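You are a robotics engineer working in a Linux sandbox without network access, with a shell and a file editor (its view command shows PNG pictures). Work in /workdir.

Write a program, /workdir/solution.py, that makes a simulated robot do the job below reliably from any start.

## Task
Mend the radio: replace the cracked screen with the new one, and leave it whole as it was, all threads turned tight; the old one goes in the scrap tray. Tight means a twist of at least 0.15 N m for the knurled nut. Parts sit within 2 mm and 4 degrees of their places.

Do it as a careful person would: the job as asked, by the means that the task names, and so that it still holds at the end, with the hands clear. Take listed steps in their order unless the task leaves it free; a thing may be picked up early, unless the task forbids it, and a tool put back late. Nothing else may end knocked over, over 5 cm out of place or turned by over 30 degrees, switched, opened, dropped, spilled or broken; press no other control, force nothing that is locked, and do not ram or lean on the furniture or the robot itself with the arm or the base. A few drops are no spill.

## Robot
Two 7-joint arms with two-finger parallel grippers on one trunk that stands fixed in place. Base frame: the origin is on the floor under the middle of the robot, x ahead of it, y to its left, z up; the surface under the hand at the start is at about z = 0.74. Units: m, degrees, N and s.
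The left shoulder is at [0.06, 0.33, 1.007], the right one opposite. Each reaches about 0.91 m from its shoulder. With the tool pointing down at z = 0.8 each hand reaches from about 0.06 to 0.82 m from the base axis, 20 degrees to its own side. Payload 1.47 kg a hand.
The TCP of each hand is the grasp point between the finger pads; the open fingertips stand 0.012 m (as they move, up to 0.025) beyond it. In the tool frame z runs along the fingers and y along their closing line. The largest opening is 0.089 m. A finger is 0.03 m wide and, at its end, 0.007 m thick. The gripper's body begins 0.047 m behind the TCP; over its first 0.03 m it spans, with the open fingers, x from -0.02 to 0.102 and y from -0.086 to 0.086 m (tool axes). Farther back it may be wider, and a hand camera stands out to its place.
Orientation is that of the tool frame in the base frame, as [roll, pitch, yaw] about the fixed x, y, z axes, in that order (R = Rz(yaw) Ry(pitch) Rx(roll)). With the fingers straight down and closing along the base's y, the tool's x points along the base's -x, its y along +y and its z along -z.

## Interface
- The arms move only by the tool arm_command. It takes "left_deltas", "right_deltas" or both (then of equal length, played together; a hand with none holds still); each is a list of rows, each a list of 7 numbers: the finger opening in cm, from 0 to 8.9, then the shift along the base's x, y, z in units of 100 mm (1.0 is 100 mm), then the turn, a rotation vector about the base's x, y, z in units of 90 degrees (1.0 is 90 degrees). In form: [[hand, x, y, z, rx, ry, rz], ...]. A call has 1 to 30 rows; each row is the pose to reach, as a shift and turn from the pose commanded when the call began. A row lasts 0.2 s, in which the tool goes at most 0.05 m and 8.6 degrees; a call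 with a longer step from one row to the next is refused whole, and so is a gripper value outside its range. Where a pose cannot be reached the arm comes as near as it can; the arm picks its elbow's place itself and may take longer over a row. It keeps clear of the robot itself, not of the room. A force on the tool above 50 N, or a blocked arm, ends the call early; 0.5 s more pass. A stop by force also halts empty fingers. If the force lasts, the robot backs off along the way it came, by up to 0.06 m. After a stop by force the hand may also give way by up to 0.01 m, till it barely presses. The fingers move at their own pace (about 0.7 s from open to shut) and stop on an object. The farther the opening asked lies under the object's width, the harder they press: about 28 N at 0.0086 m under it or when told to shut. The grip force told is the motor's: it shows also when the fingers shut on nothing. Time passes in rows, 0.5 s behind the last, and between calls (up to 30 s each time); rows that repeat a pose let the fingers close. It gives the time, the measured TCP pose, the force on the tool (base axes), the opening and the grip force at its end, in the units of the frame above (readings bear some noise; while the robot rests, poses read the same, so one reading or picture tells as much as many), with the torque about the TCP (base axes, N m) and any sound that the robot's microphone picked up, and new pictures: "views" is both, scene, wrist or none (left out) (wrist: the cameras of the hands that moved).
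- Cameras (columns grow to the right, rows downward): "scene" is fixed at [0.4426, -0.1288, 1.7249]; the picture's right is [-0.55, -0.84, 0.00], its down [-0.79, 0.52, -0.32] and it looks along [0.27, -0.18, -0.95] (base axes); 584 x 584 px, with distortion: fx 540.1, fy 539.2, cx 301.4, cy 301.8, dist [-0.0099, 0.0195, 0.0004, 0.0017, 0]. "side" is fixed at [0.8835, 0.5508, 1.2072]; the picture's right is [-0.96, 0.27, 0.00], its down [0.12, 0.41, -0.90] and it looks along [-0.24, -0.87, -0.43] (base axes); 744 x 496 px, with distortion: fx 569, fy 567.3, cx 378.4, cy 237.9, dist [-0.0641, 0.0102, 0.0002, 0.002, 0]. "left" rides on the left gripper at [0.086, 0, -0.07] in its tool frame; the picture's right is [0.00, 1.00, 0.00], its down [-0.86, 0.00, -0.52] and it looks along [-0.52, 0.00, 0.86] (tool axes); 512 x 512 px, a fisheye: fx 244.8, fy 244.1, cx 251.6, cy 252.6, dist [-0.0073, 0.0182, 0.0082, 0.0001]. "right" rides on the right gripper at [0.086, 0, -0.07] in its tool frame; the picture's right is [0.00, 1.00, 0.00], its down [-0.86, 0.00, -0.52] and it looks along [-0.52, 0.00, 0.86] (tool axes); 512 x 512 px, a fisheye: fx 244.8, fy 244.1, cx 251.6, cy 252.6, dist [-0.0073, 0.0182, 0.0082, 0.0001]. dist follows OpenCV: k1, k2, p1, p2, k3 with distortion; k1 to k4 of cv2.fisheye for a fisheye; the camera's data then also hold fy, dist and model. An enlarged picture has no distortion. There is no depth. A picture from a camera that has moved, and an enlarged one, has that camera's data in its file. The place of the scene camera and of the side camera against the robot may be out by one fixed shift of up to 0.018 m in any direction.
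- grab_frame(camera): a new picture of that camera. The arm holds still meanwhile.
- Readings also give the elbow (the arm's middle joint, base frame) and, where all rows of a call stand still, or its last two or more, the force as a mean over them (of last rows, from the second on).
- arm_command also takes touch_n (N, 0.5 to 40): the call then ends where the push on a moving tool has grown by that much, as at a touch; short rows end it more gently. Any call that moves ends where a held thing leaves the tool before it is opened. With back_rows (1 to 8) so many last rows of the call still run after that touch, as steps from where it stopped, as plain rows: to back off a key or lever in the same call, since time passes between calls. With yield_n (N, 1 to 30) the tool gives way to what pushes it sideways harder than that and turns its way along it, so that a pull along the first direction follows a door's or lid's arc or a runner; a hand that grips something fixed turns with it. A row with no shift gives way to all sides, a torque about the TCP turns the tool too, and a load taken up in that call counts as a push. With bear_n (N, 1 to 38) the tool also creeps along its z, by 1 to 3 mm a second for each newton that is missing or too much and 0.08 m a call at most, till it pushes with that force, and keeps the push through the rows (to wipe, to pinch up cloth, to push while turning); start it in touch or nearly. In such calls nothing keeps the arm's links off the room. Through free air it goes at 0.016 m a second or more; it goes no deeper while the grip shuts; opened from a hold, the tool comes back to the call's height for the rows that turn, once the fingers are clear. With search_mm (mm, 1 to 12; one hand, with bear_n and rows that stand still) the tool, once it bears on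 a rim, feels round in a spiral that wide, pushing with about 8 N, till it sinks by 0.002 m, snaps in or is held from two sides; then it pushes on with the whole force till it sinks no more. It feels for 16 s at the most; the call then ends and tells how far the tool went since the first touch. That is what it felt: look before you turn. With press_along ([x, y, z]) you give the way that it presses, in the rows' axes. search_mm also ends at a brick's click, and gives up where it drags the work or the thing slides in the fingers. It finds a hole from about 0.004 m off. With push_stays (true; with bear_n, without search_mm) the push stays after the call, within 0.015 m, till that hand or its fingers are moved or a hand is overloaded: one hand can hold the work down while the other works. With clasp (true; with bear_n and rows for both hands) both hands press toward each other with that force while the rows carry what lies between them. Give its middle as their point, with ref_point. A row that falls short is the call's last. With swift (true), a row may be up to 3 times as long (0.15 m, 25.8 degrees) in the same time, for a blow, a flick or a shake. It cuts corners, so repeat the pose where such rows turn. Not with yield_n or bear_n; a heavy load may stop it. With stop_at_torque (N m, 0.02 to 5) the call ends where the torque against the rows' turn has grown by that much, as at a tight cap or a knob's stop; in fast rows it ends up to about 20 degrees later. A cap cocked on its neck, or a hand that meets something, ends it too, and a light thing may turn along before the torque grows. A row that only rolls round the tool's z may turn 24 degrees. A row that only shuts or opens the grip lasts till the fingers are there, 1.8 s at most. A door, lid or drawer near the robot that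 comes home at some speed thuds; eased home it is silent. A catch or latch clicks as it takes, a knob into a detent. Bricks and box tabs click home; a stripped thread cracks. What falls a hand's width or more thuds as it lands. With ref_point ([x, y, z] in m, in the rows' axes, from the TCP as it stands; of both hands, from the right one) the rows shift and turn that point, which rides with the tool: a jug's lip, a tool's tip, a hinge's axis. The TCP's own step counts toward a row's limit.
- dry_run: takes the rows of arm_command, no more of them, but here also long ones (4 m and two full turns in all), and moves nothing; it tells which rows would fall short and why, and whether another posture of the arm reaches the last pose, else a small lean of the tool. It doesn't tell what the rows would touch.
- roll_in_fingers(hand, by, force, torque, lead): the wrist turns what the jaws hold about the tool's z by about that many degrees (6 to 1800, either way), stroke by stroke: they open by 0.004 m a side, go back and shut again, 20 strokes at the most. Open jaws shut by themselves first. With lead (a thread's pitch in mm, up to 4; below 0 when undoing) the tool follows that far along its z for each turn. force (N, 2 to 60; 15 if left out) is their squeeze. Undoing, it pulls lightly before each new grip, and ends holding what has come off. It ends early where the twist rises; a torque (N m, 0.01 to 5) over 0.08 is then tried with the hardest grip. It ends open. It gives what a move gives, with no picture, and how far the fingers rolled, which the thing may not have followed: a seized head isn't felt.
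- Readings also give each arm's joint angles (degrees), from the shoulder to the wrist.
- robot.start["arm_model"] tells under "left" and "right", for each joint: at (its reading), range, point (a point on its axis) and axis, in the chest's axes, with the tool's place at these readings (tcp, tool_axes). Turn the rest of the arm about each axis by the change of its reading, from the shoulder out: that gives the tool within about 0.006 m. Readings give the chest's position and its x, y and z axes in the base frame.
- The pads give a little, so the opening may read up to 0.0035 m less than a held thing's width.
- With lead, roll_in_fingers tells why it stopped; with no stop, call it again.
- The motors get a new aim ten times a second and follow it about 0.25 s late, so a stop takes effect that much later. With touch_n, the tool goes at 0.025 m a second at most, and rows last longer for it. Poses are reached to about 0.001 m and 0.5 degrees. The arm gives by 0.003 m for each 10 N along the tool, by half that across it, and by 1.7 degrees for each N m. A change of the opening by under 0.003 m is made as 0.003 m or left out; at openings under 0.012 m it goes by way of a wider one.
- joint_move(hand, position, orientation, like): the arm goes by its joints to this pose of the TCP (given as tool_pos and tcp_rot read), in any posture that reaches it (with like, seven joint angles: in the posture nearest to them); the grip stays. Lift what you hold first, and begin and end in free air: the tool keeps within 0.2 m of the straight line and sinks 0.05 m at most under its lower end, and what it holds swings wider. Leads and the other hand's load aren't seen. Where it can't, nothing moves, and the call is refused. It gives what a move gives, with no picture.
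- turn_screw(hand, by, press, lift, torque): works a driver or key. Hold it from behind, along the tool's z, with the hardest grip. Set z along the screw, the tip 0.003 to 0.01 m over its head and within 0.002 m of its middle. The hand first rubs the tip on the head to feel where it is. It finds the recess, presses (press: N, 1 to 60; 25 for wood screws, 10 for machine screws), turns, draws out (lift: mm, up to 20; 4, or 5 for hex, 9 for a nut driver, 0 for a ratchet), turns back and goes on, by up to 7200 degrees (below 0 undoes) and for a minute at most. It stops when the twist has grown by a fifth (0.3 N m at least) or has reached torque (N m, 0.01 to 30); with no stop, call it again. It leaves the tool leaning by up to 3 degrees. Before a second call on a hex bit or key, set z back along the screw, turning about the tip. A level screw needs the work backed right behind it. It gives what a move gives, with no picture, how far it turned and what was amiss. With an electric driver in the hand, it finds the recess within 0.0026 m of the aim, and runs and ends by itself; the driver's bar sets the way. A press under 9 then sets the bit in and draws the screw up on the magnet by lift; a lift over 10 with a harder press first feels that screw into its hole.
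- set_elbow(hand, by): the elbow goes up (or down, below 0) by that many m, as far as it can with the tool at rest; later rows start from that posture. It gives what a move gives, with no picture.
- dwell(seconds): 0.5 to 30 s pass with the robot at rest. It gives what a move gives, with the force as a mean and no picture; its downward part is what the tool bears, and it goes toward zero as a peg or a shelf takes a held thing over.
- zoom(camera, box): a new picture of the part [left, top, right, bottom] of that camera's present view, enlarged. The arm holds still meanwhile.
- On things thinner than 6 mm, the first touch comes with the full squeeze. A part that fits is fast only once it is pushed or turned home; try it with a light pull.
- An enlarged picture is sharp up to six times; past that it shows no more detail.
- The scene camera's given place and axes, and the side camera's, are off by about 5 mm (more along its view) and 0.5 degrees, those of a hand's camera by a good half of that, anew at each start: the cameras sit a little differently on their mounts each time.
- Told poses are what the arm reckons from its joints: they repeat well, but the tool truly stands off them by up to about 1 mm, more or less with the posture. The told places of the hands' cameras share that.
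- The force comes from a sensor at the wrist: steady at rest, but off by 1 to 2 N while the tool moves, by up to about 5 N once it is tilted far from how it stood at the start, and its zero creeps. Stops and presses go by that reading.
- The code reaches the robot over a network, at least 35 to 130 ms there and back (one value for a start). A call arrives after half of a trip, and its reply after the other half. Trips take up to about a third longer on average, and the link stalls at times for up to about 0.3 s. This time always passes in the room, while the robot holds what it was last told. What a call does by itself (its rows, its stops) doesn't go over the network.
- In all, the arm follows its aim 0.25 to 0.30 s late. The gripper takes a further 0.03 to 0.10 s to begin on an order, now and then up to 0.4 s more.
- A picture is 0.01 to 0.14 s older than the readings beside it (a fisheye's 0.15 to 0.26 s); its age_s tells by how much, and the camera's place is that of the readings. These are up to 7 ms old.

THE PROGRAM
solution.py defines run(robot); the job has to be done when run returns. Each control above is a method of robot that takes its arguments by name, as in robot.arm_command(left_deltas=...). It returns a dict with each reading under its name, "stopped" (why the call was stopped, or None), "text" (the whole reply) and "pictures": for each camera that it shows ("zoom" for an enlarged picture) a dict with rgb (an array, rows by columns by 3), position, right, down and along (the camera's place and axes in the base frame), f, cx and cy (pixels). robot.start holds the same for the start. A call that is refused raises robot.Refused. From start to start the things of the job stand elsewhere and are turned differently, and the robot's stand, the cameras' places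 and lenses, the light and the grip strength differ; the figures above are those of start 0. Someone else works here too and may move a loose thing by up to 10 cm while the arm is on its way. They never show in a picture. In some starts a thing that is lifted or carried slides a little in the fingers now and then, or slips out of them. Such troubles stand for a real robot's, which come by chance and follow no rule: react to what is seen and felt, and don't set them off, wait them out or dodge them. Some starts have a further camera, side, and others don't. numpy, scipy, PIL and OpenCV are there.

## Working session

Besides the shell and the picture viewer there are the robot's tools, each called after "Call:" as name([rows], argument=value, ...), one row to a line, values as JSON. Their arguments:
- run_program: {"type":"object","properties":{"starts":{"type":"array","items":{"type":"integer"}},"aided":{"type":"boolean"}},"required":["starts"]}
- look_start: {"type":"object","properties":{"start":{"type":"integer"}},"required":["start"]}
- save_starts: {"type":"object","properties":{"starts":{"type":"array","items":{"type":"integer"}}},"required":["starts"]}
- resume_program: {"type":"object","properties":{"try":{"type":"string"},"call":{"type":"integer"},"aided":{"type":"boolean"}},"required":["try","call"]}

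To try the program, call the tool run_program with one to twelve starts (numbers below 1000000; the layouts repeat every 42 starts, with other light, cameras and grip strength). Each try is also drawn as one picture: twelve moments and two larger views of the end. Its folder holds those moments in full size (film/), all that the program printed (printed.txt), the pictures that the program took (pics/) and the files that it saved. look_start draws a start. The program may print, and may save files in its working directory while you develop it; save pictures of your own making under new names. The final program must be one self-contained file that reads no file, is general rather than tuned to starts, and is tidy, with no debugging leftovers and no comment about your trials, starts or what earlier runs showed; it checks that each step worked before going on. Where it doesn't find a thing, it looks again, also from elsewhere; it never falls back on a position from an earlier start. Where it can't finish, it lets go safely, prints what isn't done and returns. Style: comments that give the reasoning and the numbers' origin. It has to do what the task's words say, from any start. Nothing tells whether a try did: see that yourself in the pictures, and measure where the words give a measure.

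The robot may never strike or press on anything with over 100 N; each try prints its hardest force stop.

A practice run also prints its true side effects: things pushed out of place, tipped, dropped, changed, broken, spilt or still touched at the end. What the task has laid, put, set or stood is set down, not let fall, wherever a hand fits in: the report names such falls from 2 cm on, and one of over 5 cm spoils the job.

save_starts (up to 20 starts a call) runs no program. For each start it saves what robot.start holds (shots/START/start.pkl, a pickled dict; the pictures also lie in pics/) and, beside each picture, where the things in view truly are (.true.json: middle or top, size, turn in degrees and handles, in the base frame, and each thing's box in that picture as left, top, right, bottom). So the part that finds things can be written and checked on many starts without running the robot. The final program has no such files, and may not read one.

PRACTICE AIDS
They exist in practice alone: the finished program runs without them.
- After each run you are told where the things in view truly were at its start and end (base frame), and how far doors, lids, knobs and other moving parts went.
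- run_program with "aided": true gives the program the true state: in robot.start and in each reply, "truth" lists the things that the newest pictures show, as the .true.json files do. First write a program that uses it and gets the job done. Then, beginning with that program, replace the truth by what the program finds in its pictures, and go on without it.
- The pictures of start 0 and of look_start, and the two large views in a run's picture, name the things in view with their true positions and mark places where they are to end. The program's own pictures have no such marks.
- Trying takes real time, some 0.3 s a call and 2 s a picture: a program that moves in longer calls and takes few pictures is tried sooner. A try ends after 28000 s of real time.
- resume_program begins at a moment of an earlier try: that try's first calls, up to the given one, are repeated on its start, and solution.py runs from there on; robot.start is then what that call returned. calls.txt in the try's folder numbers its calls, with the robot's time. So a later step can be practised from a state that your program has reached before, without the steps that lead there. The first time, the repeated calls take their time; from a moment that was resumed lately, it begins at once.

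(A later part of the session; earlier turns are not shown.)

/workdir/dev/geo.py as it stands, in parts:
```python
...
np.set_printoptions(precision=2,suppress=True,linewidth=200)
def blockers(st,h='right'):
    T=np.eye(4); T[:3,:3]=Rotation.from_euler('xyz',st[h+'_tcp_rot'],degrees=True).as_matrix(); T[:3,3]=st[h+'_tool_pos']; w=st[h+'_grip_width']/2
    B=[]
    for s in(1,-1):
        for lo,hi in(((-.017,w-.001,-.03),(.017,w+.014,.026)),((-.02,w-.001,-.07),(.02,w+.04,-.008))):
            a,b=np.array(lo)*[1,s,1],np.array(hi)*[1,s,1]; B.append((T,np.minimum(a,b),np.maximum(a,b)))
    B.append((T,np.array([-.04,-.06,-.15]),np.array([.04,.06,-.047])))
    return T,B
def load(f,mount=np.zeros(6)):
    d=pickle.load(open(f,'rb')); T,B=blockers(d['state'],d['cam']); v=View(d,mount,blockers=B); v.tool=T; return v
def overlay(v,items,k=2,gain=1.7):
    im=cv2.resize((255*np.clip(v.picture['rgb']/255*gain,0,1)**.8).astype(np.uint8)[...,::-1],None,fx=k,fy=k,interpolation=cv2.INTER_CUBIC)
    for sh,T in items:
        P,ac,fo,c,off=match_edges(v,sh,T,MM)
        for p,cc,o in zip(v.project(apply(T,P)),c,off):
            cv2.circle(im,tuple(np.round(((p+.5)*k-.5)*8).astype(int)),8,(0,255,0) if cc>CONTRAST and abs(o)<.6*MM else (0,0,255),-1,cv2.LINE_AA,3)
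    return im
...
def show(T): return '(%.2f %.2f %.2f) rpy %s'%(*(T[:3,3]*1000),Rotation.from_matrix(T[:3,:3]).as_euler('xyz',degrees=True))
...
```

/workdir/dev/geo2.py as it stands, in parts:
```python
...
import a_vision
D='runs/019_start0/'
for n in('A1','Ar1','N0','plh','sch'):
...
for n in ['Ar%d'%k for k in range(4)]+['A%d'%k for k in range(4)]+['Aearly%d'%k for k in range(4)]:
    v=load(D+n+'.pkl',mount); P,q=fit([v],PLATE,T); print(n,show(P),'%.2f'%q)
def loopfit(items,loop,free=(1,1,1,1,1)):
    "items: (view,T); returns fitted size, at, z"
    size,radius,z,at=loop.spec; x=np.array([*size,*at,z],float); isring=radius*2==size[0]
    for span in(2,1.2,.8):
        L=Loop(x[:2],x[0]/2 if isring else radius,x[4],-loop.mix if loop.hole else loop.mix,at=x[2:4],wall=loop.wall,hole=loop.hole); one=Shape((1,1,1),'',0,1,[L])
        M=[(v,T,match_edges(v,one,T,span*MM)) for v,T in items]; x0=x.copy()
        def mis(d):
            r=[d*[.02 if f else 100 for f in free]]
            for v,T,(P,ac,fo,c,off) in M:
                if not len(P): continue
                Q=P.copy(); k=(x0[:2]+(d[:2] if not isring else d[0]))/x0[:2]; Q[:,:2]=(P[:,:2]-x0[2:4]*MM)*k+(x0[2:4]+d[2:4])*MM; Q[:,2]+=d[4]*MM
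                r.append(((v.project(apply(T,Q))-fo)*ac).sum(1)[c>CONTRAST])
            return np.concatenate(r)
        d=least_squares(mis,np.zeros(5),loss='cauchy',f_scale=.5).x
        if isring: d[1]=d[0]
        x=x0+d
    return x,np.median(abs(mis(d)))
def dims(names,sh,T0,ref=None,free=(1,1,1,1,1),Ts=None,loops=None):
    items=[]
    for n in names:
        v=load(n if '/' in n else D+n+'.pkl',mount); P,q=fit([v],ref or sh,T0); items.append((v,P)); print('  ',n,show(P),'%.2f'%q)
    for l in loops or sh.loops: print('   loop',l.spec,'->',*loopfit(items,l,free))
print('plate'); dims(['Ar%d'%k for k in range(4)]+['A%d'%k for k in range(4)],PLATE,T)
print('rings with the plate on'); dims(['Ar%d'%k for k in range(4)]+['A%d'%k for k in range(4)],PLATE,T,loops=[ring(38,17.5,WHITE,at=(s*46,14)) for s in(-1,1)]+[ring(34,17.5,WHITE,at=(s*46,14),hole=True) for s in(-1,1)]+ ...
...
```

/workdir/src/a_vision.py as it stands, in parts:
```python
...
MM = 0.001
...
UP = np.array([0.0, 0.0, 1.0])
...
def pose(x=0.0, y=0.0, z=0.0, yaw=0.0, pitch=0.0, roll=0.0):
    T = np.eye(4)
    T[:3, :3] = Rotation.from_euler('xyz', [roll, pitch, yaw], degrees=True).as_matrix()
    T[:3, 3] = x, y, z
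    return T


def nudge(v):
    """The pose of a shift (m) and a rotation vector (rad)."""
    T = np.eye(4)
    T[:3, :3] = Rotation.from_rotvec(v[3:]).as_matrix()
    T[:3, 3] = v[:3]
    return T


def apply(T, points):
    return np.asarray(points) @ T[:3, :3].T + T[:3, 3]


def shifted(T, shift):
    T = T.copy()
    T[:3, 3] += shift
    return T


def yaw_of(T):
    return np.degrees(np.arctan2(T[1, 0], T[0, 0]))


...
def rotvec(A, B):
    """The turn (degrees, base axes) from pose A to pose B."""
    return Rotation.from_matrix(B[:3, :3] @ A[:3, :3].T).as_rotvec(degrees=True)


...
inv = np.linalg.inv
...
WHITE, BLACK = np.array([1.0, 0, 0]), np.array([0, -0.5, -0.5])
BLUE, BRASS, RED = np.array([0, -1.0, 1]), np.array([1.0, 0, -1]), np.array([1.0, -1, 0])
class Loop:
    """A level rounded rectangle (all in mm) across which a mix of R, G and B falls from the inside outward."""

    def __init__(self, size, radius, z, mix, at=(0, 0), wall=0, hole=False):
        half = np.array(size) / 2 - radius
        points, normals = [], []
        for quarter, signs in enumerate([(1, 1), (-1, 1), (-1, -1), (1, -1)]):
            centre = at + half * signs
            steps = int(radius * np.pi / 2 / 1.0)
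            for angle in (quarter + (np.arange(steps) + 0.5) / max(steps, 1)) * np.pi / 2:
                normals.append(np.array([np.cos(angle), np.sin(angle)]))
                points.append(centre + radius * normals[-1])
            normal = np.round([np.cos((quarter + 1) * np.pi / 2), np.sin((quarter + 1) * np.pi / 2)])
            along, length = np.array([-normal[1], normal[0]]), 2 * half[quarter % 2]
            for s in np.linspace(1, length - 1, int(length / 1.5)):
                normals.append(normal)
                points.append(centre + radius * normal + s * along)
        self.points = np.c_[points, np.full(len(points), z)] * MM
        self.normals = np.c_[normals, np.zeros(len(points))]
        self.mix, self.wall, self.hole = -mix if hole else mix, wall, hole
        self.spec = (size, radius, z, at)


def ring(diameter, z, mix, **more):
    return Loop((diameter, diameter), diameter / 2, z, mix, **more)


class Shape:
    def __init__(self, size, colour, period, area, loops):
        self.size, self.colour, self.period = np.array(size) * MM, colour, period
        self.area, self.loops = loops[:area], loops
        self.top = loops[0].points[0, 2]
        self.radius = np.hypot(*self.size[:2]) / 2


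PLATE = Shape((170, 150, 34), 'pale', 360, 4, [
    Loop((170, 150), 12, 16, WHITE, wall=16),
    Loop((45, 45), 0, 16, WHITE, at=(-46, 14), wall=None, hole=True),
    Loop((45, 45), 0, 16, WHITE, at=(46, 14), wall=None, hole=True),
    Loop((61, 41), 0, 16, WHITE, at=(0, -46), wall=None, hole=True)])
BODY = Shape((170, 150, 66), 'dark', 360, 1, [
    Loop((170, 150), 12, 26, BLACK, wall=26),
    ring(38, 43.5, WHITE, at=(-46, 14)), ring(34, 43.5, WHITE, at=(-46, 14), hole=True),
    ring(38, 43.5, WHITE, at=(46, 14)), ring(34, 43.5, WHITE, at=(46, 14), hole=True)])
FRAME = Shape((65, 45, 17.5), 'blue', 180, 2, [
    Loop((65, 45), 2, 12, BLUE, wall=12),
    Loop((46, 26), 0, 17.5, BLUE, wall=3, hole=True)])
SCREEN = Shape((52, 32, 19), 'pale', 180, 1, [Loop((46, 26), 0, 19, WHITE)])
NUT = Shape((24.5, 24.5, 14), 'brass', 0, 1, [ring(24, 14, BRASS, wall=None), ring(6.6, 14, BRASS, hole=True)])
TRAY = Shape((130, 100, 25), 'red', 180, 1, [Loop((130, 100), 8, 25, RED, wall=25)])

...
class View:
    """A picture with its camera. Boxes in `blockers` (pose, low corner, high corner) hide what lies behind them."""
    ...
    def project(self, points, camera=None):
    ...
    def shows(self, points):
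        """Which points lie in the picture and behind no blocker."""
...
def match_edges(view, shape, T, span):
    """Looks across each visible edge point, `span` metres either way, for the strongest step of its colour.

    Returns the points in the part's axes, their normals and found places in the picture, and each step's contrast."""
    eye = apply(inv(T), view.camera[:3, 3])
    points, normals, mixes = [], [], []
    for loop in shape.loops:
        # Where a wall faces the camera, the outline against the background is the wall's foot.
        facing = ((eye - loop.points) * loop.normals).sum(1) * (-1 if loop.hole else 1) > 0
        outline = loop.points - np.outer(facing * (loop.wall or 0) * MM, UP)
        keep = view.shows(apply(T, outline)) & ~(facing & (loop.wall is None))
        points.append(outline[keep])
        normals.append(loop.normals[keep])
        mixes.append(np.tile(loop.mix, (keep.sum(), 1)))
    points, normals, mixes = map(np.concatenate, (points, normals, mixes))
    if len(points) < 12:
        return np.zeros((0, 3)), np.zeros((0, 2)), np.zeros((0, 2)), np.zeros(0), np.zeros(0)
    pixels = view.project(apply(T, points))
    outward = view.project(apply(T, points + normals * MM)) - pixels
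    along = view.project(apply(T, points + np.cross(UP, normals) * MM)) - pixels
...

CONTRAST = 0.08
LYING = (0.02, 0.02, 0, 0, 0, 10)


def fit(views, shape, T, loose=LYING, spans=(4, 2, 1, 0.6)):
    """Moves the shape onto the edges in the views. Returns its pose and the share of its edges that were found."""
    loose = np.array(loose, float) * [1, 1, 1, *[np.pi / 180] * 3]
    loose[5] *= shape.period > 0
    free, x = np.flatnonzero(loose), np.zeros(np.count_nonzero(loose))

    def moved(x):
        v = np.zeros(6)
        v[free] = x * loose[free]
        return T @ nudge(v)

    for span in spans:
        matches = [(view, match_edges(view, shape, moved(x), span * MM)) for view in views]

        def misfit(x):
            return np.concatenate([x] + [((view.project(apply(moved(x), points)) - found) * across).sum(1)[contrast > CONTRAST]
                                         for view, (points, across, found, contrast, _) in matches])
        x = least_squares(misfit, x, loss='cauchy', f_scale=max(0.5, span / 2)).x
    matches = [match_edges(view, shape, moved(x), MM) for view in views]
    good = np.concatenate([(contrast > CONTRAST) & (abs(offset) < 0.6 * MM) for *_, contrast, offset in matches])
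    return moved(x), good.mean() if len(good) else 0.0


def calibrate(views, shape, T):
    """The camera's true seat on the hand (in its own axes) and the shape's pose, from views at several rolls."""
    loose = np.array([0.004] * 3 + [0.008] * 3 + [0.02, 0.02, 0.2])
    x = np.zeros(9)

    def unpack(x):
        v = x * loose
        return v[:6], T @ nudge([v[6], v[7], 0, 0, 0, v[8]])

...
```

```bash
cd /workdir; python - <<'EOF'
s=open('src/a_vision.py').read()
i=s.index("CONTRAST = 0.08")
s=s[:i]+'''CONTRAST = 0.08
LYING = (20, 20, 0, 0, 0, 10)
RADIANS = np.array([MM] * 3 + [np.pi / 180] * 3)


def fit(view, shape, T, loose=LYING, spans=(4, 2, 1, 0.6)):
    """Moves the shape onto the edges in the view. Returns its pose and the share of its edges that were found."""
    loose = np.array(loose) * RADIANS * [1, 1, 1, 1, 1, shape.period > 0]
    x = np.zeros(6)
    for span in spans:
        points, across, found, contrast, _ = match_edges(view, shape, T @ nudge(x * loose), span * MM)

        def misfit(x):
            return ((view.project(apply(T @ nudge(x * loose), points)) - found) * across).sum(1)
        slope = np.stack([(misfit(x + 1e-3 * e) - misfit(x)) / 1e-3 for e in np.eye(6)], 1)
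        for tolerance in (4 * span, 2 * span, span, span):
            error = misfit(x)
            weight = (contrast > CONTRAST) / (1 + (error / tolerance) ** 2) ** 2 / 4
            x -= np.linalg.solve(slope.T * weight @ slope + np.eye(6), slope.T * weight @ error + x)
    *_, contrast, offset = match_edges(view, shape, T @ nudge(x * loose), MM)
    return T @ nudge(x * loose), np.mean((contrast > CONTRAST) & (abs(offset) < 0.6 * MM)) if len(offset) else 0.0


def calibrate(sightings, z):
    """The camera's true seat on the hand (in its own axes) from (camera, pose of one level thing) at several rolls."""
    loose = np.array([3, 3, 3, 0.4, 0.4, 0.4]) * RADIANS
    first = sightings[0][1]

    def misfit(x):
        true = pose(first[0, 3] + x[6] * MM, first[1, 3] + x[7] * MM, z, yaw_of(first) + x[8])
        seen = [camera @ nudge(x[:6] * loose) @ inv(camera) @ T for camera, T in sightings]
        return np.concatenate([x[:6]] + [np.r_[(T - true)[:3, 3] / (0.25 * MM), rotvec(true, T) / 0.12] for T in seen])
    result = least_squares(misfit, np.zeros(9))
    return result.x[:6] * loose, abs(result.fun).max()
'''
s=s.replace("""BODY = Shape((170, 150, 66), 'dark', 360, 1, [
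    Loop((170, 150), 12, 26, BLACK, wall=26),""","""BODY = Shape((170, 150, 66), 'dark', 360, 1, [
    Loop((170, 150), 12, 26, BLACK, wall=None),""").replace("ring(38, 43.5","ring(38.2, 43.5")
open('src/a_vision.py','w').write(s)
EOF
cat > dev/geo3.py <<'EOF'
from geo import *
D='runs/019_start0/'
def cal(names,T):
    S=[]
    for n in names:
        v=load(D+n+'.pkl'); P,q=fit(v,PLATE,T,spans=(8,6,4)); P,q=fit(v,PLATE,P,(5,5,5,1,1,1),spans=(3,2,1,.6)); S.append((v.told,P))
    m,e=calibrate(S,.766); print(names,m/RADIANS,'%.1f'%e); return m
T=pose(.6143,-.3264,.766,-63)
t0=time.time(); mount=cal(['Ar0','Ar1','Ar2','Ar3'],T); print(time.time()-t0); cal(['Ar0','Ar1','Ar2'],T); cal(['Ar1','Ar2','Ar3'],T); cal(['A0','A1','A2','A3'],T); cal(['Ar0','Ar1','Ar2','Ar3','A0','A1','A2','A3'],T)
exec(open('dev/geo2.py').read().split("def loopfit")[1].split("print('plate')")[0].join(["def loopfit",""]).replace('fit([v],','fit(v,'))
T=pose(.6155,-.32635,.766,-62.9); B=shifted(T,[0,0,-.026])
print('body'); dims(['G0','G1','G2','G3','C0','C1','C2'],BODY,B,loops=BODY.loops+[Loop((22,4.5),0,21,BRASS,at=(0,-46))])
print('frame'); dims(['Fr0','Fr1','Fr2'],FRAME,B@pose(0,-.046,.026),free=(1,1,1,1,0))
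print('frame'); dims(['D0','D1','D2'],FRAME,pose(.5605,-.1505,.74,-63),free=(1,1,1,1,0))
print('screen'); dims(['E0','E1','E2'],SCREEN,B@pose(0,-.046,.021),free=(1,1,1,1,0),loops=SCREEN.loops)
print('screen'); dims(['S0','S1'],SCREEN,pose(.694,-.12,.74,-157),free=(1,1,1,1,0),loops=SCREEN.loops+[Loop((52,32),0,19,BLACK)])
print('nut'); dims(['N0','N1'],NUT,pose(.46,-.219,.74,0),free=(1,1,1,1,0))
print('tray'); dims(['T0'],TRAY,pose(.789,.009,.74,-90),free=(1,1,1,1,0))
print('seat',show(B@pose(0,-.046,.026)))
ims=[]
for n,sh,P0 in (('plg',PLATE,T),('plh',PLATE,shifted(T,[0,0,.056])),('frg',FRAME,B@pose(0,-.046,.026)),('frh',FRAME,B@pose(0,-.046,.076)),('scg',SCREEN,B@pose(0,-.046,.021)),('sch',SCREEN,B@pose(0,-.046,.071)),('ng',NUT,pose(.46,-.219,.74)),('nh',NUT,pose(.46,-.219,.78))):
    v=load(D+n+'.pkl',mount)
    for loose in((3,3,0,0,0,3),(3,3,3,3,3,3)):
        P,q=fit(v,sh,P0,loose); print(n,'in tool',show(inv(v.tool)@P),'| world',show(P),'%.2f'%q)
    ims.append(overlay(v,[(sh,P)],1))
cv2.imwrite('v/m.png',np.vstack([np.hstack(ims[:4]),np.hstack(ims[4:])]))
EOF
python dev/geo3.py
```

```text
['Ar0', 'Ar1', 'Ar2', 'Ar3'] [ 0.27 -0.05  1.33 -0.34 -0.01 -0.01] 1.4
0.18106698989868164
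['Ar0', 'Ar1', 'Ar2'] [ 0.34 -0.07  1.29 -0.38 -0.03 -0.02] 1.3
['Ar1', 'Ar2', 'Ar3'] [ 0.03 -0.17  1.25 -0.36  0.04  0.03] 1.0
['A0', 'A1', 'A2', 'A3'] [ 0.39  0.35  1.33 -0.29 -0.06 -0.05] 1.6
['Ar0', 'Ar1', 'Ar2', 'Ar3', 'A0', 'A1', 'A2', 'A3'] [ 0.29  0.19  1.33 -0.31 -0.   -0.08] 1.9
body
   G0 (615.14 -326.21 740.00) rpy [  0.     0.   -62.97] 0.79
   G1 (615.33 -326.33 740.00) rpy [  0.     0.   -62.97] 0.75
   G2 (614.71 -326.69 740.00) rpy [  0.     0.   -63.11] 0.78
   G3 (614.82 -326.16 740.00) rpy [  0.     0.   -63.12] 0.73
   C0 (616.00 -326.19 740.00) rpy [  0.     0.   -63.05] 0.75
   C1 (615.80 -326.55 740.00) rpy [  0.     0.   -63.15] 0.82
   C2 (615.06 -325.83 740.00) rpy [  0.     0.   -63.14] 0.73
   loop ((170, 150), 12, 26, (0, 0)) -> [175.41 154.91  -0.04   0.01  19.54] 0.15601924578229914
   loop ((38.2, 38.2), 19.1, 43.5, (-46, 14)) -> [ 39.01  39.01 -46.17  13.99  42.27] 0.1410586243319957
   loop ((34, 34), 17.0, 43.5, (-46, 14)) -> [ 30.26  30.26 -41.5   12.7   59.94] 0.1633486449461783
   loop ((38.2, 38.2), 19.1, 43.5, (46, 14)) -> [39.77 39.77 47.25 14.32 38.24] 0.12742823201916118
   loop ((34, 34), 17.0, 43.5, (46, 14)) -> [31.37 31.37 43.3  13.16 54.14] 0.16471273671601516
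   loop ((22, 4.5), 0, 21, (0, -46)) -> [  9.81   2.34   0.49 -19.39 132.63] 0.1863214591348795
frame
   Fr0 (574.30 -347.63 766.00) rpy [  0.    0.  -63.1] 0.97
   Fr1 (575.24 -348.09 766.00) rpy [  0.     0.   -63.06] 0.90
   Fr2 (575.06 -347.16 766.00) rpy [  0.     0.   -62.99] 0.83
   loop ((65, 45), 2, 12, (0, 0)) -> [65.29 45.4  -0.11 -0.15 12.  ] 0.26951381174153544
   loop ((46, 26), 0, 17.5, (0, 0)) -> [47.11 26.71 -0.11 -0.18 17.5 ] 0.41159127573909926
frame
   D0 (562.11 -150.26 740.00) rpy [  0.     0.   -63.07] 1.00
   D1 (561.95 -151.02 740.00) rpy [  0.     0.   -63.18] 0.93
   D2 (560.95 -150.95 740.00) rpy [  0.     0.   -63.07] 0.97
   loop ((65, 45), 2, 12, (0, 0)) -> [65.12 45.27 -0.02 -0.07 12.  ] 0.21387667302280092
   loop ((46, 26), 0, 17.5, (0, 0)) -> [46.88 26.71 -0.2  -0.09 17.5 ] 0.2495273901883025
screen
   E0 (573.78 -348.34 761.00) rpy [  0.     0.   -63.08] 0.99
   E1 (574.41 -348.74 761.00) rpy [  0.     0.   -63.05] 0.99
   E2 (574.78 -347.97 761.00) rpy [  0.     0.   -63.06] 1.00
   loop ((46, 26), 0, 19, (0, 0)) -> [45.8  25.81 -0.01  0.03 19.  ] 0.24645846007076627
screen
   S0 (694.31 -120.54 740.00) rpy [   0.      0.   -157.44] 1.00
   S1 (695.25 -120.43 740.00) rpy [   0.      0.   -157.43] 1.00
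   loop ((46, 26), 0, 19, (0, 0)) -> [45.93 25.89 -0.01 -0.   19.  ] 0.05329425888911257
   loop ((52, 32), 0, 19, (0, 0)) -> [51.71 31.68 -0.03 -0.02 19.  ] 0.12092115994653325
nut
   N0 (460.81 -219.26 740.00) rpy [0. 0. 0.] 0.99
   N1 (462.19 -219.74 740.00) rpy [0. 0. 0.] 0.99
   loop ((24, 24), 12.0, 14, (0, 0)) -> [23.96 23.96 -0.    0.   14.  ] 0.4845948734433825
   loop ((6.6, 6.6), 3.3, 14, (0, 0)) -> [ 6.73  6.73  0.12 -0.19 14.  ] 0.14256012747873573
tray
   T0 (790.61 7.76 740.00) rpy [  0.    0.  -90.4] 0.76
   loop ((130, 100), 8, 25, (0, 0)) -> [129.63  99.33  -0.05   0.26  25.  ] 0.2196936856838368
seat (574.55 -347.31 766.00) rpy [  0.    0.  -62.9]
plg in tool (-4.24 0.47 43.81) rpy [-179.9     0.2    90.21] | world (615.38 -326.62 766.00) rpy [  0.     0.   -63.61] 0.95
plg in tool (-4.23 0.49 43.91) rpy [-179.78    0.17   90.22] | world (615.40 -326.63 765.90) rpy [  0.12   0.03 -63.62] 0.98
plh in tool (-4.00 0.96 44.50) rpy [-179.9     0.2    90.14] | world (615.61 -327.74 822.00) rpy [  0.     0.   -63.64] 0.96
plh in tool (-3.93 0.94 44.25) rpy [-179.75    0.21   90.16] | world (615.66 -327.69 822.25) rpy [  0.15  -0.01 -63.66] 0.95
frg in tool (-1.01 0.89 25.80) rpy [-179.8    -0.1   179.84] | world (575.08 -348.08 766.00) rpy [  0.     0.   -63.14] 0.54
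frg in tool (-0.61 0.99 23.30) rpy [-179.53    3.11  179.83] | world (575.00 -347.67 768.50) rpy [  0.27  -3.21 -63.12] 0.89
frh in tool (-0.88 0.42 26.10) rpy [-179.8   -0.1  179.8] | world (575.11 -347.68 816.00) rpy [  0.    0.  -63.1] 0.64
frh in tool (-0.43 0.94 23.45) rpy [-179.17    3.14  179.46] | world (575.38 -347.03 818.65) rpy [  0.63  -3.23 -62.74] 0.85
scg in tool (-1.00 0.69 32.00) rpy [180.     0.1  179.89] | world (574.94 -348.23 761.00) rpy [  0.     0.   -63.09] 0.99
scg in tool (-1.47 0.61 32.67) rpy [ 179.79    0.03 -179.98] | world (575.08 -348.69 760.33) rpy [ -0.21   0.07 -63.22] 0.98
sch in tool (-0.48 0.97 31.50) rpy [180.     0.1  179.88] | world (574.86 -347.45 811.00) rpy [  0.     0.   -63.18] 0.81
sch in tool (-1.45 0.69 32.80) rpy [ 179.71    0.08 -179.96] | world (575.04 -348.43 809.70) rpy [ -0.29   0.02 -63.34] 0.98
ng in tool (-0.44 0.73 27.50) rpy [179.87   0.18  26.8 ] | world (459.54 -219.78 740.00) rpy [0. 0. 0.] 1.00
ng in tool (-0.52 0.46 27.65) rpy [-178.7    -0.35   26.79] | world (459.36 -219.58 739.85) rpy [1.44 0.53 0.01] 1.00
nh in tool (-0.03 0.90 27.60) rpy [179.87   0.18  26.7 ] | world (460.29 -219.85 780.00) rpy [0. 0. 0.] 1.00
nh in tool (-0.29 0.62 27.90) rpy [-178.5    -0.43   26.69] | world (459.93 -219.72 779.69) rpy [1.64 0.61 0.01] 1.00
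```

View /workdir/v/m.png

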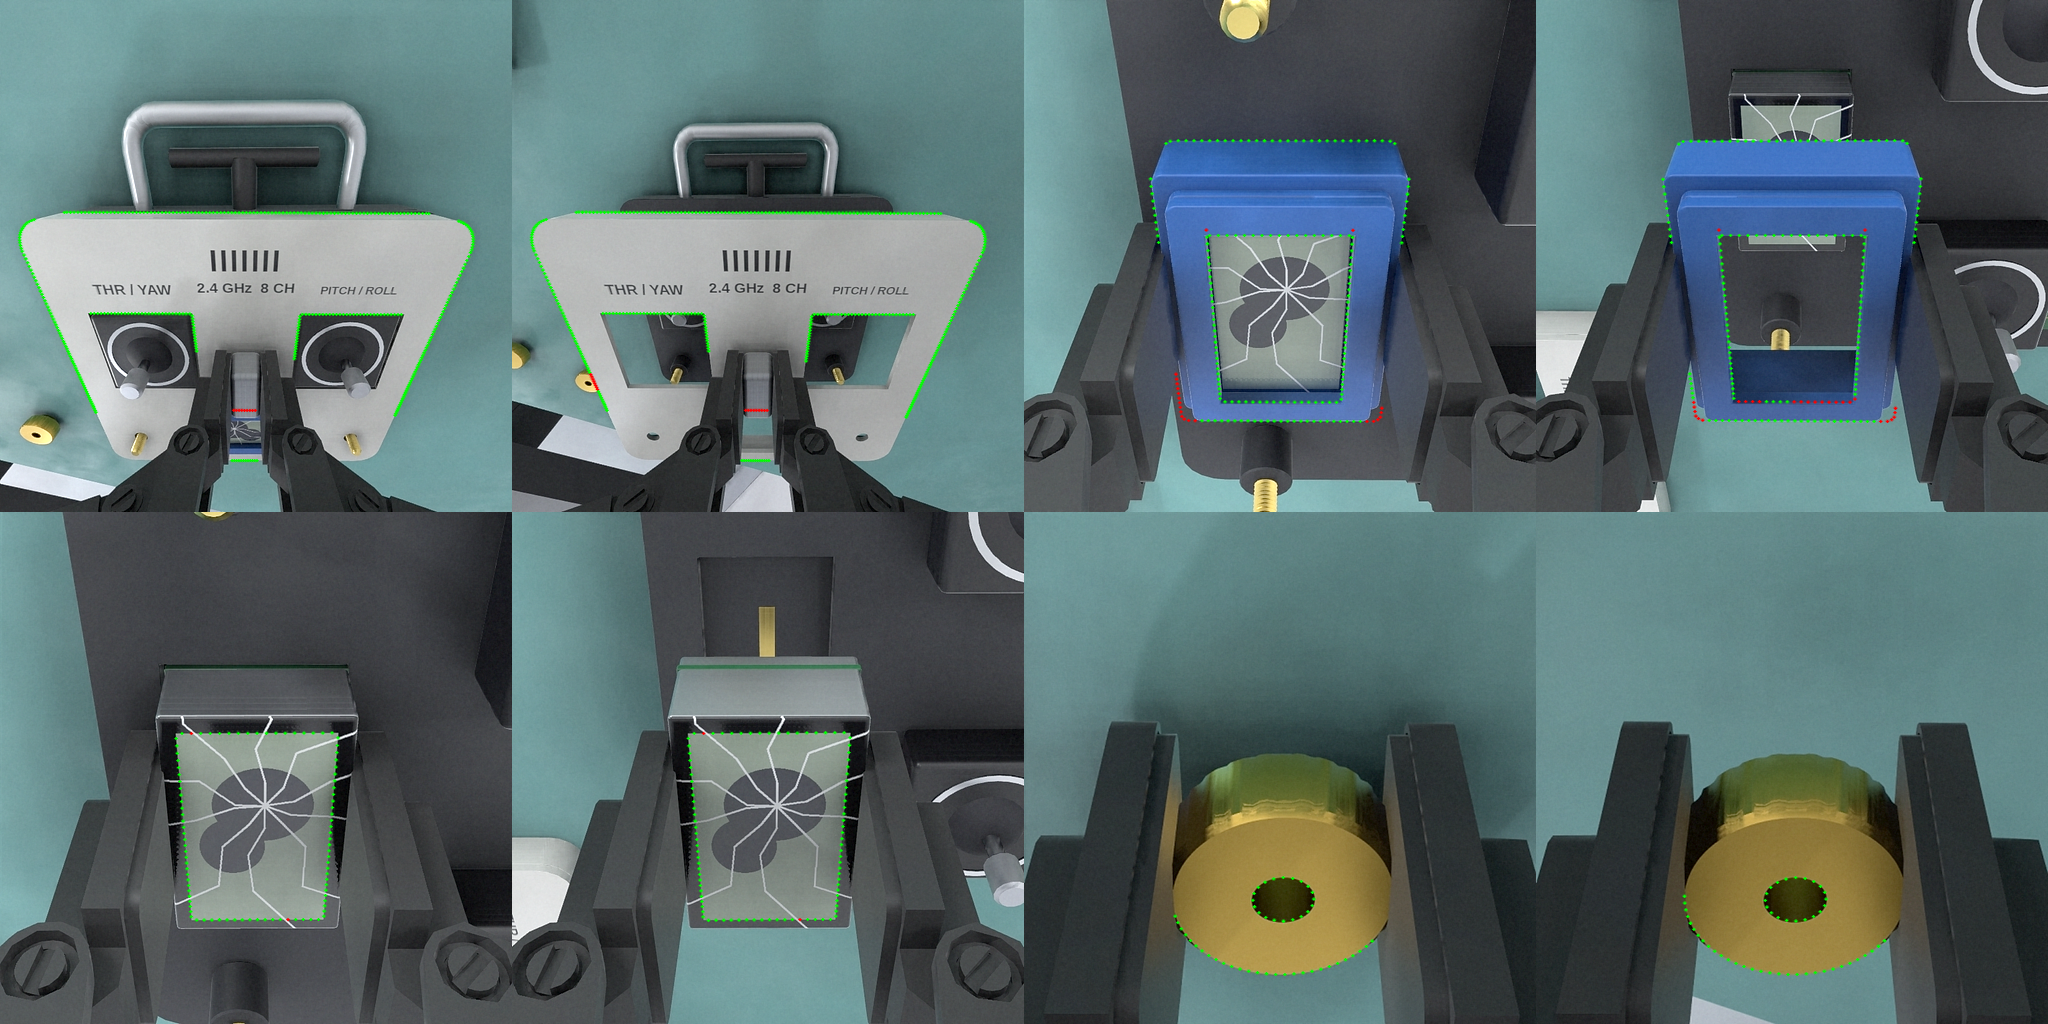

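```bash
cd /workdir; cat > dev/geo4.py <<'EOF'
from geo import *
D='runs/019_start0/'
T=pose(.6143,-.3264,.766,-63)
S=[]
for n in ['Ar0','Ar1','Ar2','Ar3','A0','A1','A2','A3']:
    v=load(D+n+'.pkl'); P,q=fit(v,PLATE,T,spans=(8,6,4)); P,q=fit(v,PLATE,P,(5,5,5,1,1,1),spans=(3,2,1,.6)); S.append((v.told,P)); 
    print(n,'yaw %.0f'%yaw_of(v.tool),show(P),'%.2f'%q,' cam in tool',show(inv(v.tool)@v.told))
for m in (calibrate(S[:4],.766)[0],np.array([0.21,-0.37,1.25,-0.43,0.02,-0.11])*RADIANS):
    print(m/RADIANS)
    for n,(c,P) in zip(['Ar0','Ar1','Ar2','Ar3','A0','A1','A2','A3'],S):
        v=load(D+n+'.pkl',m); print('  ',n,show(c@nudge(m)@inv(c)@P),' lying',show(fit(v,PLATE,T)[0]))
EOF
python dev/geo4.py
```

```text
Ar0 yaw -178 (613.42 -326.78 766.75) rpy [ -0.19   0.29 -62.98] 0.99  cam in tool (85.42 -0.39 -70.65) rpy [-31.2    0.08  90.  ]
Ar1 yaw 92 (615.28 -324.50 766.55) rpy [  0.24   0.4  -62.99] 1.00  cam in tool (85.86 0.89 -70.41) rpy [-31.05   0.04  90.01]
Ar2 yaw 2 (617.36 -326.13 766.45) rpy [  0.42  -0.07 -63.02] 1.00  cam in tool (87.17 0.50 -70.41) rpy [-31.03  -0.01  90.06]
Ar3 yaw -88 (615.79 -328.06 766.87) rpy [ -0.03  -0.25 -63.01] 1.00  cam in tool (86.71 -0.84 -70.40) rpy [-31.2   -0.09  90.02]
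A0 yaw -88 (615.71 -328.14 766.98) rpy [ -0.05  -0.15 -63.06] 0.99  cam in tool (86.54 -0.88 -70.05) rpy [-31.26  -0.07  90.07]
A1 yaw 2 (617.67 -326.25 766.57) rpy [  0.31  -0.17 -63.05] 0.99  cam in tool (87.23 0.28 -69.80) rpy [-31.06  -0.05  90.08]
A2 yaw 92 (615.36 -324.39 767.01) rpy [  0.26   0.31 -63.01] 1.00  cam in tool (85.82 1.05 -70.25) rpy [-31.04   0.11  90.07]
A3 yaw -179 (613.30 -326.64 767.32) rpy [ -0.17   0.29 -62.98] 0.99  cam in tool (85.52 -0.39 -70.35) rpy [-31.22   0.01  90.03]
[ 0.27 -0.05  1.33 -0.34 -0.01 -0.01]
   Ar0 (615.29 -326.49 766.09) rpy [  0.12   0.13 -62.98]  lying (615.29 -326.46 766.00) rpy [  0.     0.   -62.98]
   Ar1 (615.56 -326.38 765.89) rpy [  0.09   0.09 -62.98]  lying (615.56 -326.38 766.00) rpy [  0.     0.   -62.99]
   Ar2 (615.49 -326.42 765.80) rpy [  0.11   0.09 -63.01]  lying (615.51 -326.39 766.00) rpy [  0.     0.   -63.01]
   Ar3 (615.50 -326.19 766.23) rpy [  0.12   0.06 -63.01]  lying (615.49 -326.18 766.00) rpy [  0.     0.   -62.99]
   A0 (615.44 -326.26 765.81) rpy [  0.1    0.16 -63.06]  lying (615.44 -326.14 766.00) rpy [  0.     0.   -63.07]
   A1 (615.80 -326.54 765.40) rpy [  0.01  -0.01 -63.05]  lying (615.62 -326.51 766.00) rpy [  0.     0.   -63.06]
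   A2 (615.65 -326.25 765.82) rpy [  0.1    0.   -63.01]  lying (615.68 -326.29 766.00) rpy [  0.     0.   -62.98]
   A3 (615.17 -326.36 766.15) rpy [  0.14   0.13 -62.97]  lying (615.13 -326.31 766.00) rpy [  0.     0.   -62.95]
[ 0.21 -0.37  1.25 -0.43  0.02 -0.11]
   Ar0 (615.28 -326.50 766.12) rpy [  0.18   0.07 -62.88]  lying (615.28 -326.48 766.00) rpy [  0.     0.   -62.87]
   Ar1 (615.55 -326.37 765.92) rpy [  0.02   0.03 -62.88]  lying (615.55 -326.37 766.00) rpy [  0.     0.   -62.89]
   Ar2 (615.49 -326.41 765.83) rpy [  0.04   0.15 -62.91]  lying (615.51 -326.38 766.00) rpy [  0.     0.   -62.89]
   Ar3 (615.51 -326.19 766.26) rpy [  0.19   0.12 -62.91]  lying (615.49 -326.20 766.00) rpy [  0.     0.   -62.89]
   A0 (615.60 -326.27 765.72) rpy [  0.17   0.22 -62.96]  lying (615.61 -326.09 766.00) rpy [  0.     0.   -62.97]
   A1 (615.80 -326.37 765.31) rpy [ -0.06   0.05 -62.95]  lying (615.56 -326.35 766.00) rpy [  0.     0.   -62.97]
   A2 (615.48 -326.25 765.73) rpy [  0.04  -0.06 -62.91]  lying (615.52 -326.36 766.00) rpy [  0.     0.   -62.88]
   A3 (615.17 -326.53 766.05) rpy [  0.2    0.07 -62.87]  lying (615.19 -326.50 766.00) rpy [  0.     0.   -62.85]
```

```bash
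cd /workdir; cat > dev/geo5.py <<'EOF'
from geo import *
import glob
D='runs/019_start0/'
NOM=np.eye(4); a=np.arctan2(.52,.86); NOM[:3,:3]=np.array([[0,1,0],[-np.cos(a),0,-np.sin(a)],[-np.sin(a),0,np.cos(a)]]).T; NOM[:3,3]=.086,0,-.07
for n in 'Ar0 Ar1 Ar2 Ar3 N0 N1 S0 T0 B0 B1 B2 D0 D2 plh'.split():
    v=load(D+n+'.pkl'); C=v.tool@NOM; print(n,v.tool[:3,3],'off',(v.told-C)[:3,3]*1000,rotvec(C,v.told))
for i in range(8):
    s=pickle.load(open(f'shots/{i}/start.pkl','rb')); line=str(i)
    for h in('left','right'):
        T,_=blockers(s,h); v=View(s['pictures'][h]); C=T@NOM; line+=' %s off %s %s'%(h,(v.told-C)[:3,3]*1000,rotvec(C,v.told))
        am=s['arm_model'][h]; line+=' model %s'%((np.array(am['tcp'])+s['chest position']-T[:3,3])*1000)
    print(line)
def load2(f,m=np.zeros(6)):
    v=load(f); v.told=v.tool@NOM; v.camera=v.told@nudge(m); return v
T=pose(.6143,-.3264,.766,-63); S=[]; names=['Ar0','Ar1','Ar2','Ar3','A0','A1','A2','A3']
for n in names:
    v=load2(D+n+'.pkl'); P,q=fit(v,PLATE,T,spans=(8,6,4)); P,q=fit(v,PLATE,P,(5,5,5,1,1,1),spans=(3,2,1,.6)); S.append((v.told,P))
m=calibrate(S[:4],.766)[0]; print(m/RADIANS)
for n,(c,P) in zip(names,S):
    v=load2(D+n+'.pkl',m); print('  ',n,show(c@nudge(m)@inv(c)@P),' lying',show(fit(v,PLATE,T)[0]))
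B=pose(.6146,-.3259,.74,-63)
for ns,sh,P0 in((['E0','E1','E2'],SCREEN,B@pose(0,-.046,.021)),(['S0','S1'],SCREEN,pose(.694,-.12,.74,-157)),(['N0','N1'],NUT,pose(.46,-.219,.74,0))):
    for n in ns: print(n,show(fit(load2(D+n+'.pkl',m),sh,P0)[0]))
for n,sh,P0 in (('plh',PLATE,shifted(T,[0,0,.056])),('sch',SCREEN,B@pose(0,-.046,.071)),('nh',NUT,pose(.46,-.219,.78))):
    v=load2(D+n+'.pkl',m); P,q=fit(v,sh,P0,(3,3,3,3,3,3)); print(n,'in tool',show(inv(v.tool)@P))
EOF
python dev/geo5.py
```

```text
Ar0 [ 0.62 -0.33  0.9 ] off [ 0.59 -0.37  0.65] [ 0.09 -0.04 -0.  ]
Ar1 [ 0.62 -0.33  0.9 ] off [ 0.89 -0.12  0.4 ] [ 0.11 -0.03 -0.01]
Ar2 [ 0.62 -0.33  0.9 ] off [ 1.19 -0.46  0.4 ] [ 0.02 -0.13 -0.06]
Ar3 [ 0.62 -0.33  0.9 ] off [ 0.86 -0.69  0.4 ] [ 0.05 -0.08 -0.02]
N0 [ 0.42 -0.14  0.82] off [ 0.95 -0.4   0.15] [ 0.02 -0.1  -0.07]
N1 [ 0.42 -0.29  0.82] off [ 1.18 -0.01  0.15] [ 0.09 -0.09 -0.01]
S0 [ 0.61 -0.09  0.83] off [ 1.1  -0.81  0.3 ] [ 0.05 -0.11 -0.02]
T0 [ 0.65 -0.05  0.89] off [ 1.02 -0.4   0.15] [ 0.06 -0.09 -0.04]
B0 [ 0.55 -0.49  0.88] off [ 0.69 -0.44  0.4 ] [ 0.04 -0.09 -0.02]
B1 [ 0.44 -0.57  0.88] off [ 1.   -0.26  0.1 ] [ 0.05 -0.11  0.  ]
B2 [ 0.52 -0.66  0.88] off [ 0.84 -0.02  0.05] [ 0.13 -0.11 -0.04]
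D0 [ 0.6  -0.23  0.83] off [ 0.7  -0.14  0.15] [ 0.09 -0.13 -0.1 ]
D2 [ 0.52 -0.07  0.83] off [ 1.06 -0.59  0.25] [ 0.06 -0.12 -0.08]
plh [ 0.62 -0.33  0.87] off [ 1.22 -0.31  0.05] [ 0.02 -0.13  0.01]
0 left off [-0.4 -0.5 -0.7] [ 0.05 -0.11 -0.04] model [ 0.   0.2 -0. ] right off [ 0.82 -0.28  0.25] [ 0.03 -0.03 -0.05] model [0.2 0.1 0.1]
1 left off [-0.6 -0.8 -1.1] [-0.16  0.07  0.03] model [ 0.2  0.  -0.2] right off [1.1  0.15 0.4 ] [-0.12  0.14 -0.04] model [ 0.3  0.1 -0. ]
2 left off [-0.   -0.65 -0.3 ] [-0.03 -0.03  0.09] model [0.  0.1 0.1] right off [0.6 0.4 0.5] [-0.08 -0.05  0.07] model [-0.1  0.1  0. ]
3 left off [-0.9 -0.1 -0.8] [ 0.01  0.01 -0.05] model [ 0.   0.  -0.1] right off [ 0.   -0.68  0.3 ] [ 0.01  0.02 -0.08] model [0. 0. 0.]
4 left off [ 0.6 -0.1 -0.7] [-0.05  0.01 -0.04] model [0.3 0.1 0.1] right off [0.08 1.03 0.15] [-0.08 -0.04 -0.01] model [ 0.1 -0.2  0.1]
5 left off [ 0.38 -0.45 -0.45] [ 0.04 -0.09  0.02] model [ 0.  -0.1  0.2] right off [0.1 0.8 0.2] [ 0.02 -0.05 -0.05] model [-0.1 -0.1  0.1]
6 left off [ 0.12  0.1  -0.45] [ 0.09  0.01 -0.06] model [-0.1 -0.1  0.1] right off [-0.08  0.8   0.15] [ 0.12  0.05 -0.04] model [ 0.1 -0.1  0.1]
7 left off [-0.32  0.27 -0.85] [-0.02  0.04  0.01] model [ 0.3 -0.1 -0.2] right off [-1.28 -0.2   0.35] [ 0.    0.12 -0.03] model [ 0.1 -0.1 -0.2]
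[ 0.28 -0.08  0.78 -0.31 -0.   -0.01]
   Ar0 (614.14 -326.41 765.77) rpy [  0.02   0.1  -62.98]  lying (614.10 -326.42 766.00) rpy [  0.     0.   -62.99]
   Ar1 (614.57 -326.23 766.07) rpy [  0.03   0.05 -62.98]  lying (614.57 -326.24 766.00) rpy [  0.     0.   -62.98]
   Ar2 (614.27 -326.13 765.98) rpy [  0.03   0.11 -62.95]  lying (614.27 -326.12 766.00) rpy [  0.     0.   -62.94]
   Ar3 (614.30 -326.10 766.18) rpy [  0.01   0.03 -62.99]  lying (614.29 -326.08 766.00) rpy [  0.     0.   -62.98]
   A0 (614.29 -326.56 766.21) rpy [ -0.01   0.07 -62.98]  lying (614.27 -326.61 766.00) rpy [  0.     0.   -62.97]
   A1 (614.63 -326.50 766.08) rpy [ -0.05  -0.03 -62.96]  lying (614.64 -326.51 766.00) rpy [  0.     0.   -62.95]
   A2 (614.20 -326.11 766.02) rpy [ -0.01  -0.02 -62.93]  lying (614.20 -326.11 766.00) rpy [  0.     0.   -62.94]
   A3 (614.01 -326.01 766.25) rpy [  0.05   0.17 -62.94]  lying (613.91 -325.96 766.00) rpy [  0.     0.   -62.91]
E0 (572.90 -348.36 761.00) rpy [  0.     0.   -63.03]
E1 (573.45 -348.58 761.00) rpy [  0.     0.   -63.04]
E2 (573.52 -347.66 761.00) rpy [  0.     0.   -63.01]
S0 (693.31 -120.02 740.00) rpy [   0.      0.   -157.41]
S1 (694.38 -120.03 740.00) rpy [   0.      0.   -157.39]
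N0 (459.78 -219.28 740.00) rpy [0. 0. 0.]
N1 (461.00 -219.65 740.00) rpy [0. 0. 0.]
plh in tool (-4.75 0.06 43.71) rpy [-179.84    0.16   90.17]
sch in tool (-0.80 0.01 32.49) rpy [179.74   0.04 179.99]
nh in tool (-0.85 -0.05 27.25) rpy [-178.82   -0.27   26.7 ]
```

```bash
cd /workdir; python - <<'EOF'
s=open('src/a_vision.py').read()
s=s.replace("""    def __init__(self, size, radius, z, mix, at=(0, 0), wall=0, hole=False):""","""    def __init__(self, size, radius, z, mix, at=(0, 0), others=(), bare=False, hole=False):""")
s=s.replace("""        self.mix, self.wall, self.hole = -mix if hole else mix, wall, hole
        self.spec = (size, radius, z, at)""","""        self.levels = np.array([self.points] + [self.points - self.normals * inset * MM + UP * (height - z) * MM
                                                for inset, height in others])
        self.mix, self.bare, self.hole = -mix if hole else mix, bare, hole
        self.spec = (size, radius, z, at); self.others = others

    def outline(self, eye):
        \"\"\"The points that stand out against the background as seen from `eye`, and which of them are of use.\"\"\"
        ray = self.levels - eye
        level = ((ray * self.normals).sum(-1) / abs(ray[..., 2]) * (-1 if self.hole else 1)).argmax(0)
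        facing = (ray[0] * self.normals).sum(-1) * (1 if self.hole else -1) > 0
        return self.levels[level, np.arange(len(level))], ~(facing & self.bare)""")
a=s.index("        # Where a wall faces the camera"); b=s.index("        points.append(outline[keep])")
s=s[:a]+"""        outline, keep = loop.outline(eye)
        keep &= view.shows(apply(T, outline))
"""+s[b:]
s=s.replace("WHITE, wall=16)","WHITE, others=[(0, 0)])").replace("wall=None","bare=True").replace("BLUE, wall=12)","BLUE, others=[(0, 0), (2.5, 17.5)])").replace("Loop((46, 26), 0, 17.5, BLUE, wall=3, hole=True)","Loop((47, 27), 0, 17.5, BLUE, others=[(0, 15)], hole=True)").replace("RED, wall=25)","RED, others=[(0, 0)])")
open('src/a_vision.py','w').write(s)
s=open('dev/geo.py').read()
s=s.replace("v=View(d,mount,blockers=B); v.tool=T; return v","v=View(d,mount,blockers=B); v.tool=T; v.told=T@NOM; v.camera=v.told@nudge(mount); return v")
s=s.replace("def blockers","NOM=np.eye(4); a=np.arctan2(.52,.86); NOM[:3,:3]=np.array([[0,1,0],[-np.cos(a),0,-np.sin(a)],[-np.sin(a),0,np.cos(a)]]).T; NOM[:3,3]=.086,0,-.07\ndef blockers")
open('dev/geo.py','w').write(s)
EOF
cat > dev/geo6.py <<'EOF'
from geo import *
D='runs/019_start0/'
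mount=np.array([ 0.28,-0.08,0.78,-0.31,-0.,-0.01])*RADIANS
exec(open('dev/geo2.py').read().split("def loopfit")[1].split("print('plate')")[0].join(["def loopfit",""]).replace('fit([v],','fit(v,').replace('wall=loop.wall','others=loop.others,bare=loop.bare'))
T=pose(.6143,-.3262,.766,-63); B=shifted(T,[0,0,-.026])
print('body'); dims(['G0','G1','G2','G3','C0','C1','C2']+['runs/011_start0/%s.pkl'%n for n in('G0','G1','G2','G3')],BODY,B,loops=BODY.loops+[Loop((22,4.5),0,21,BRASS,at=(0,-46))],free=(1,1,1,1,0))
print('frame'); dims(['Fr0','Fr1','Fr2'],FRAME,B@pose(0,-.046,.026),free=(1,1,1,1,0))
print('frame'); dims(['D0','D1','D2'],FRAME,pose(.5605,-.1505,.74,-63),free=(1,1,1,1,0))
ims=[]
for n,sh,P0 in (('frg',FRAME,B@pose(0,-.046,.026)),('frh',FRAME,B@pose(0,-.046,.076)),('runs/011_start0/D0',FRAME,pose(.5605,-.1505,.74,-63)),('runs/011_start0/G2',BODY,B)):
    v=load((n if '/' in n else D+n)+'.pkl',mount)
    for loose in((3,3,0,0,0,3),(3,3,3,3,3,3)):
        P,q=fit(v,sh,P0,loose); print(n,'in tool',show(inv(v.tool)@P),'| world',show(P),'%.2f'%q)
    ims.append(overlay(v,[(sh,P)],2))
cv2.imwrite('v/m.png',np.vstack([np.hstack(ims[:2]),np.hstack(ims[2:])]))
EOF
python dev/geo6.py
```

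```text
body
   G0 (613.78 -325.77 740.00) rpy [  0.     0.   -62.98] 0.79
   G1 (614.17 -326.20 740.00) rpy [  0.     0.   -62.94] 0.81
   G2 (613.69 -326.61 740.00) rpy [  0.     0.   -63.04] 0.82
   G3 (614.06 -326.28 740.00) rpy [  0.     0.   -62.98] 0.73
   C0 (614.76 -325.95 740.00) rpy [  0.     0.   -63.06] 0.75
   C1 (614.61 -326.35 740.00) rpy [  0.     0.   -63.09] 0.82
   C2 (614.17 -325.94 740.00) rpy [  0.     0.   -63.03] 0.76
   runs/011_start0/G0.pkl (615.00 -325.89 740.00) rpy [  0.     0.   -63.13] 0.90
   runs/011_start0/G1.pkl (614.15 -325.70 740.00) rpy [  0.     0.   -63.07] 0.88
   runs/011_start0/G2.pkl (614.16 -326.07 740.00) rpy [  0.     0.   -63.01] 0.92
   runs/011_start0/G3.pkl (614.16 -326.74 740.00) rpy [  0.     0.   -63.05] 0.90
   loop ((170, 150), 12, 26, (0, 0)) -> [169.92 150.04   0.     0.02  26.  ] 0.12328284767710646
   loop ((38.2, 38.2), 19.1, 43.5, (-46, 14)) -> [ 38.31  38.31 -46.01  13.99  43.5 ] 0.18644547036529557
   loop ((34, 34), 17.0, 43.5, (-46, 14)) -> [ 33.99  33.99 -46.04  14.    43.5 ] 0.22617115463580295
   loop ((38.2, 38.2), 19.1, 43.5, (46, 14)) -> [38.26 38.26 46.01 13.99 43.5 ] 0.16582138260312648
   loop ((34, 34), 17.0, 43.5, (46, 14)) -> [33.95 33.95 46.04 14.   43.5 ] 0.23634787137687707
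   loop ((22, 4.5), 0, 21, (0, -46)) -> [ 22.32   4.41   0.02 -46.1   21.  ] 0.18333415759713134
frame
   Fr0 (573.32 -347.30 766.00) rpy [  0.     0.   -62.76] 1.00
   Fr1 (574.03 -347.67 766.00) rpy [  0.     0.   -63.09] 1.00
   Fr2 (573.98 -346.90 766.00) rpy [  0.     0.   -63.11] 1.00
   loop ((65, 45), 2, 12, (0, 0)) -> [65.52 45.44  0.17  0.   12.  ] 0.3934866510492175
   loop ((47, 27), 0, 17.5, (0, 0)) -> [47.   26.67  0.02 -0.03 17.5 ] 0.3831652532704967
frame
   D0 (560.80 -150.00 740.00) rpy [  0.     0.   -62.99] 1.00
   D1 (561.15 -150.59 740.00) rpy [  0.     0.   -63.09] 1.00
   D2 (559.65 -150.75 740.00) rpy [  0.     0.   -62.98] 1.00
   loop ((65, 45), 2, 12, (0, 0)) -> [67.96 48.6   0.19 -0.02 -2.41] 0.2685904377255697
   loop ((47, 27), 0, 17.5, (0, 0)) -> [46.94 26.65 -0.   -0.05 17.5 ] 0.2713513621491883
frg in tool (-0.16 0.02 25.80) rpy [-179.8    -0.1   179.96] | world (573.93 -347.71 766.00) rpy [  0.     0.   -63.26] 0.90
frg in tool (0.47 0.03 25.32) rpy [-179.8    -0.95  179.89] | world (573.65 -347.15 766.48) rpy [  0.     0.85 -63.19] 0.90
frh in tool (-0.31 0.25 26.10) rpy [-179.8   -0.1  179.8] | world (574.70 -347.24 816.00) rpy [  0.    0.  -63.1] 0.91
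frh in tool (-0.01 0.02 25.83) rpy [ 179.8    -0.59 -179.8 ] | world (574.36 -347.08 816.27) rpy [ -0.4    0.49 -63.5 ] 0.92
runs/011_start0/D0 in tool (0.59 0.24 80.00) rpy [-179.92   -0.12 -169.86] | world (560.01 -149.87 740.00) rpy [  0.     0.   -63.34] 0.96
runs/011_start0/D0 in tool (0.78 0.14 80.02) rpy [ 179.93   -1.02 -169.83] | world (559.81 -149.78 739.98) rpy [ -0.15   0.9  -63.37] 0.97
runs/011_start0/G2 in tool (20.14 3.40 139.69) rpy [-179.98    0.1   100.11] | world (614.16 -326.07 740.00) rpy [  0.     0.   -63.01] 0.92
runs/011_start0/G2 in tool (20.15 3.41 139.75) rpy [-179.92    0.15  100.09] | world (614.18 -326.08 739.95) rpy [  0.06  -0.05 -62.99] 0.92
```

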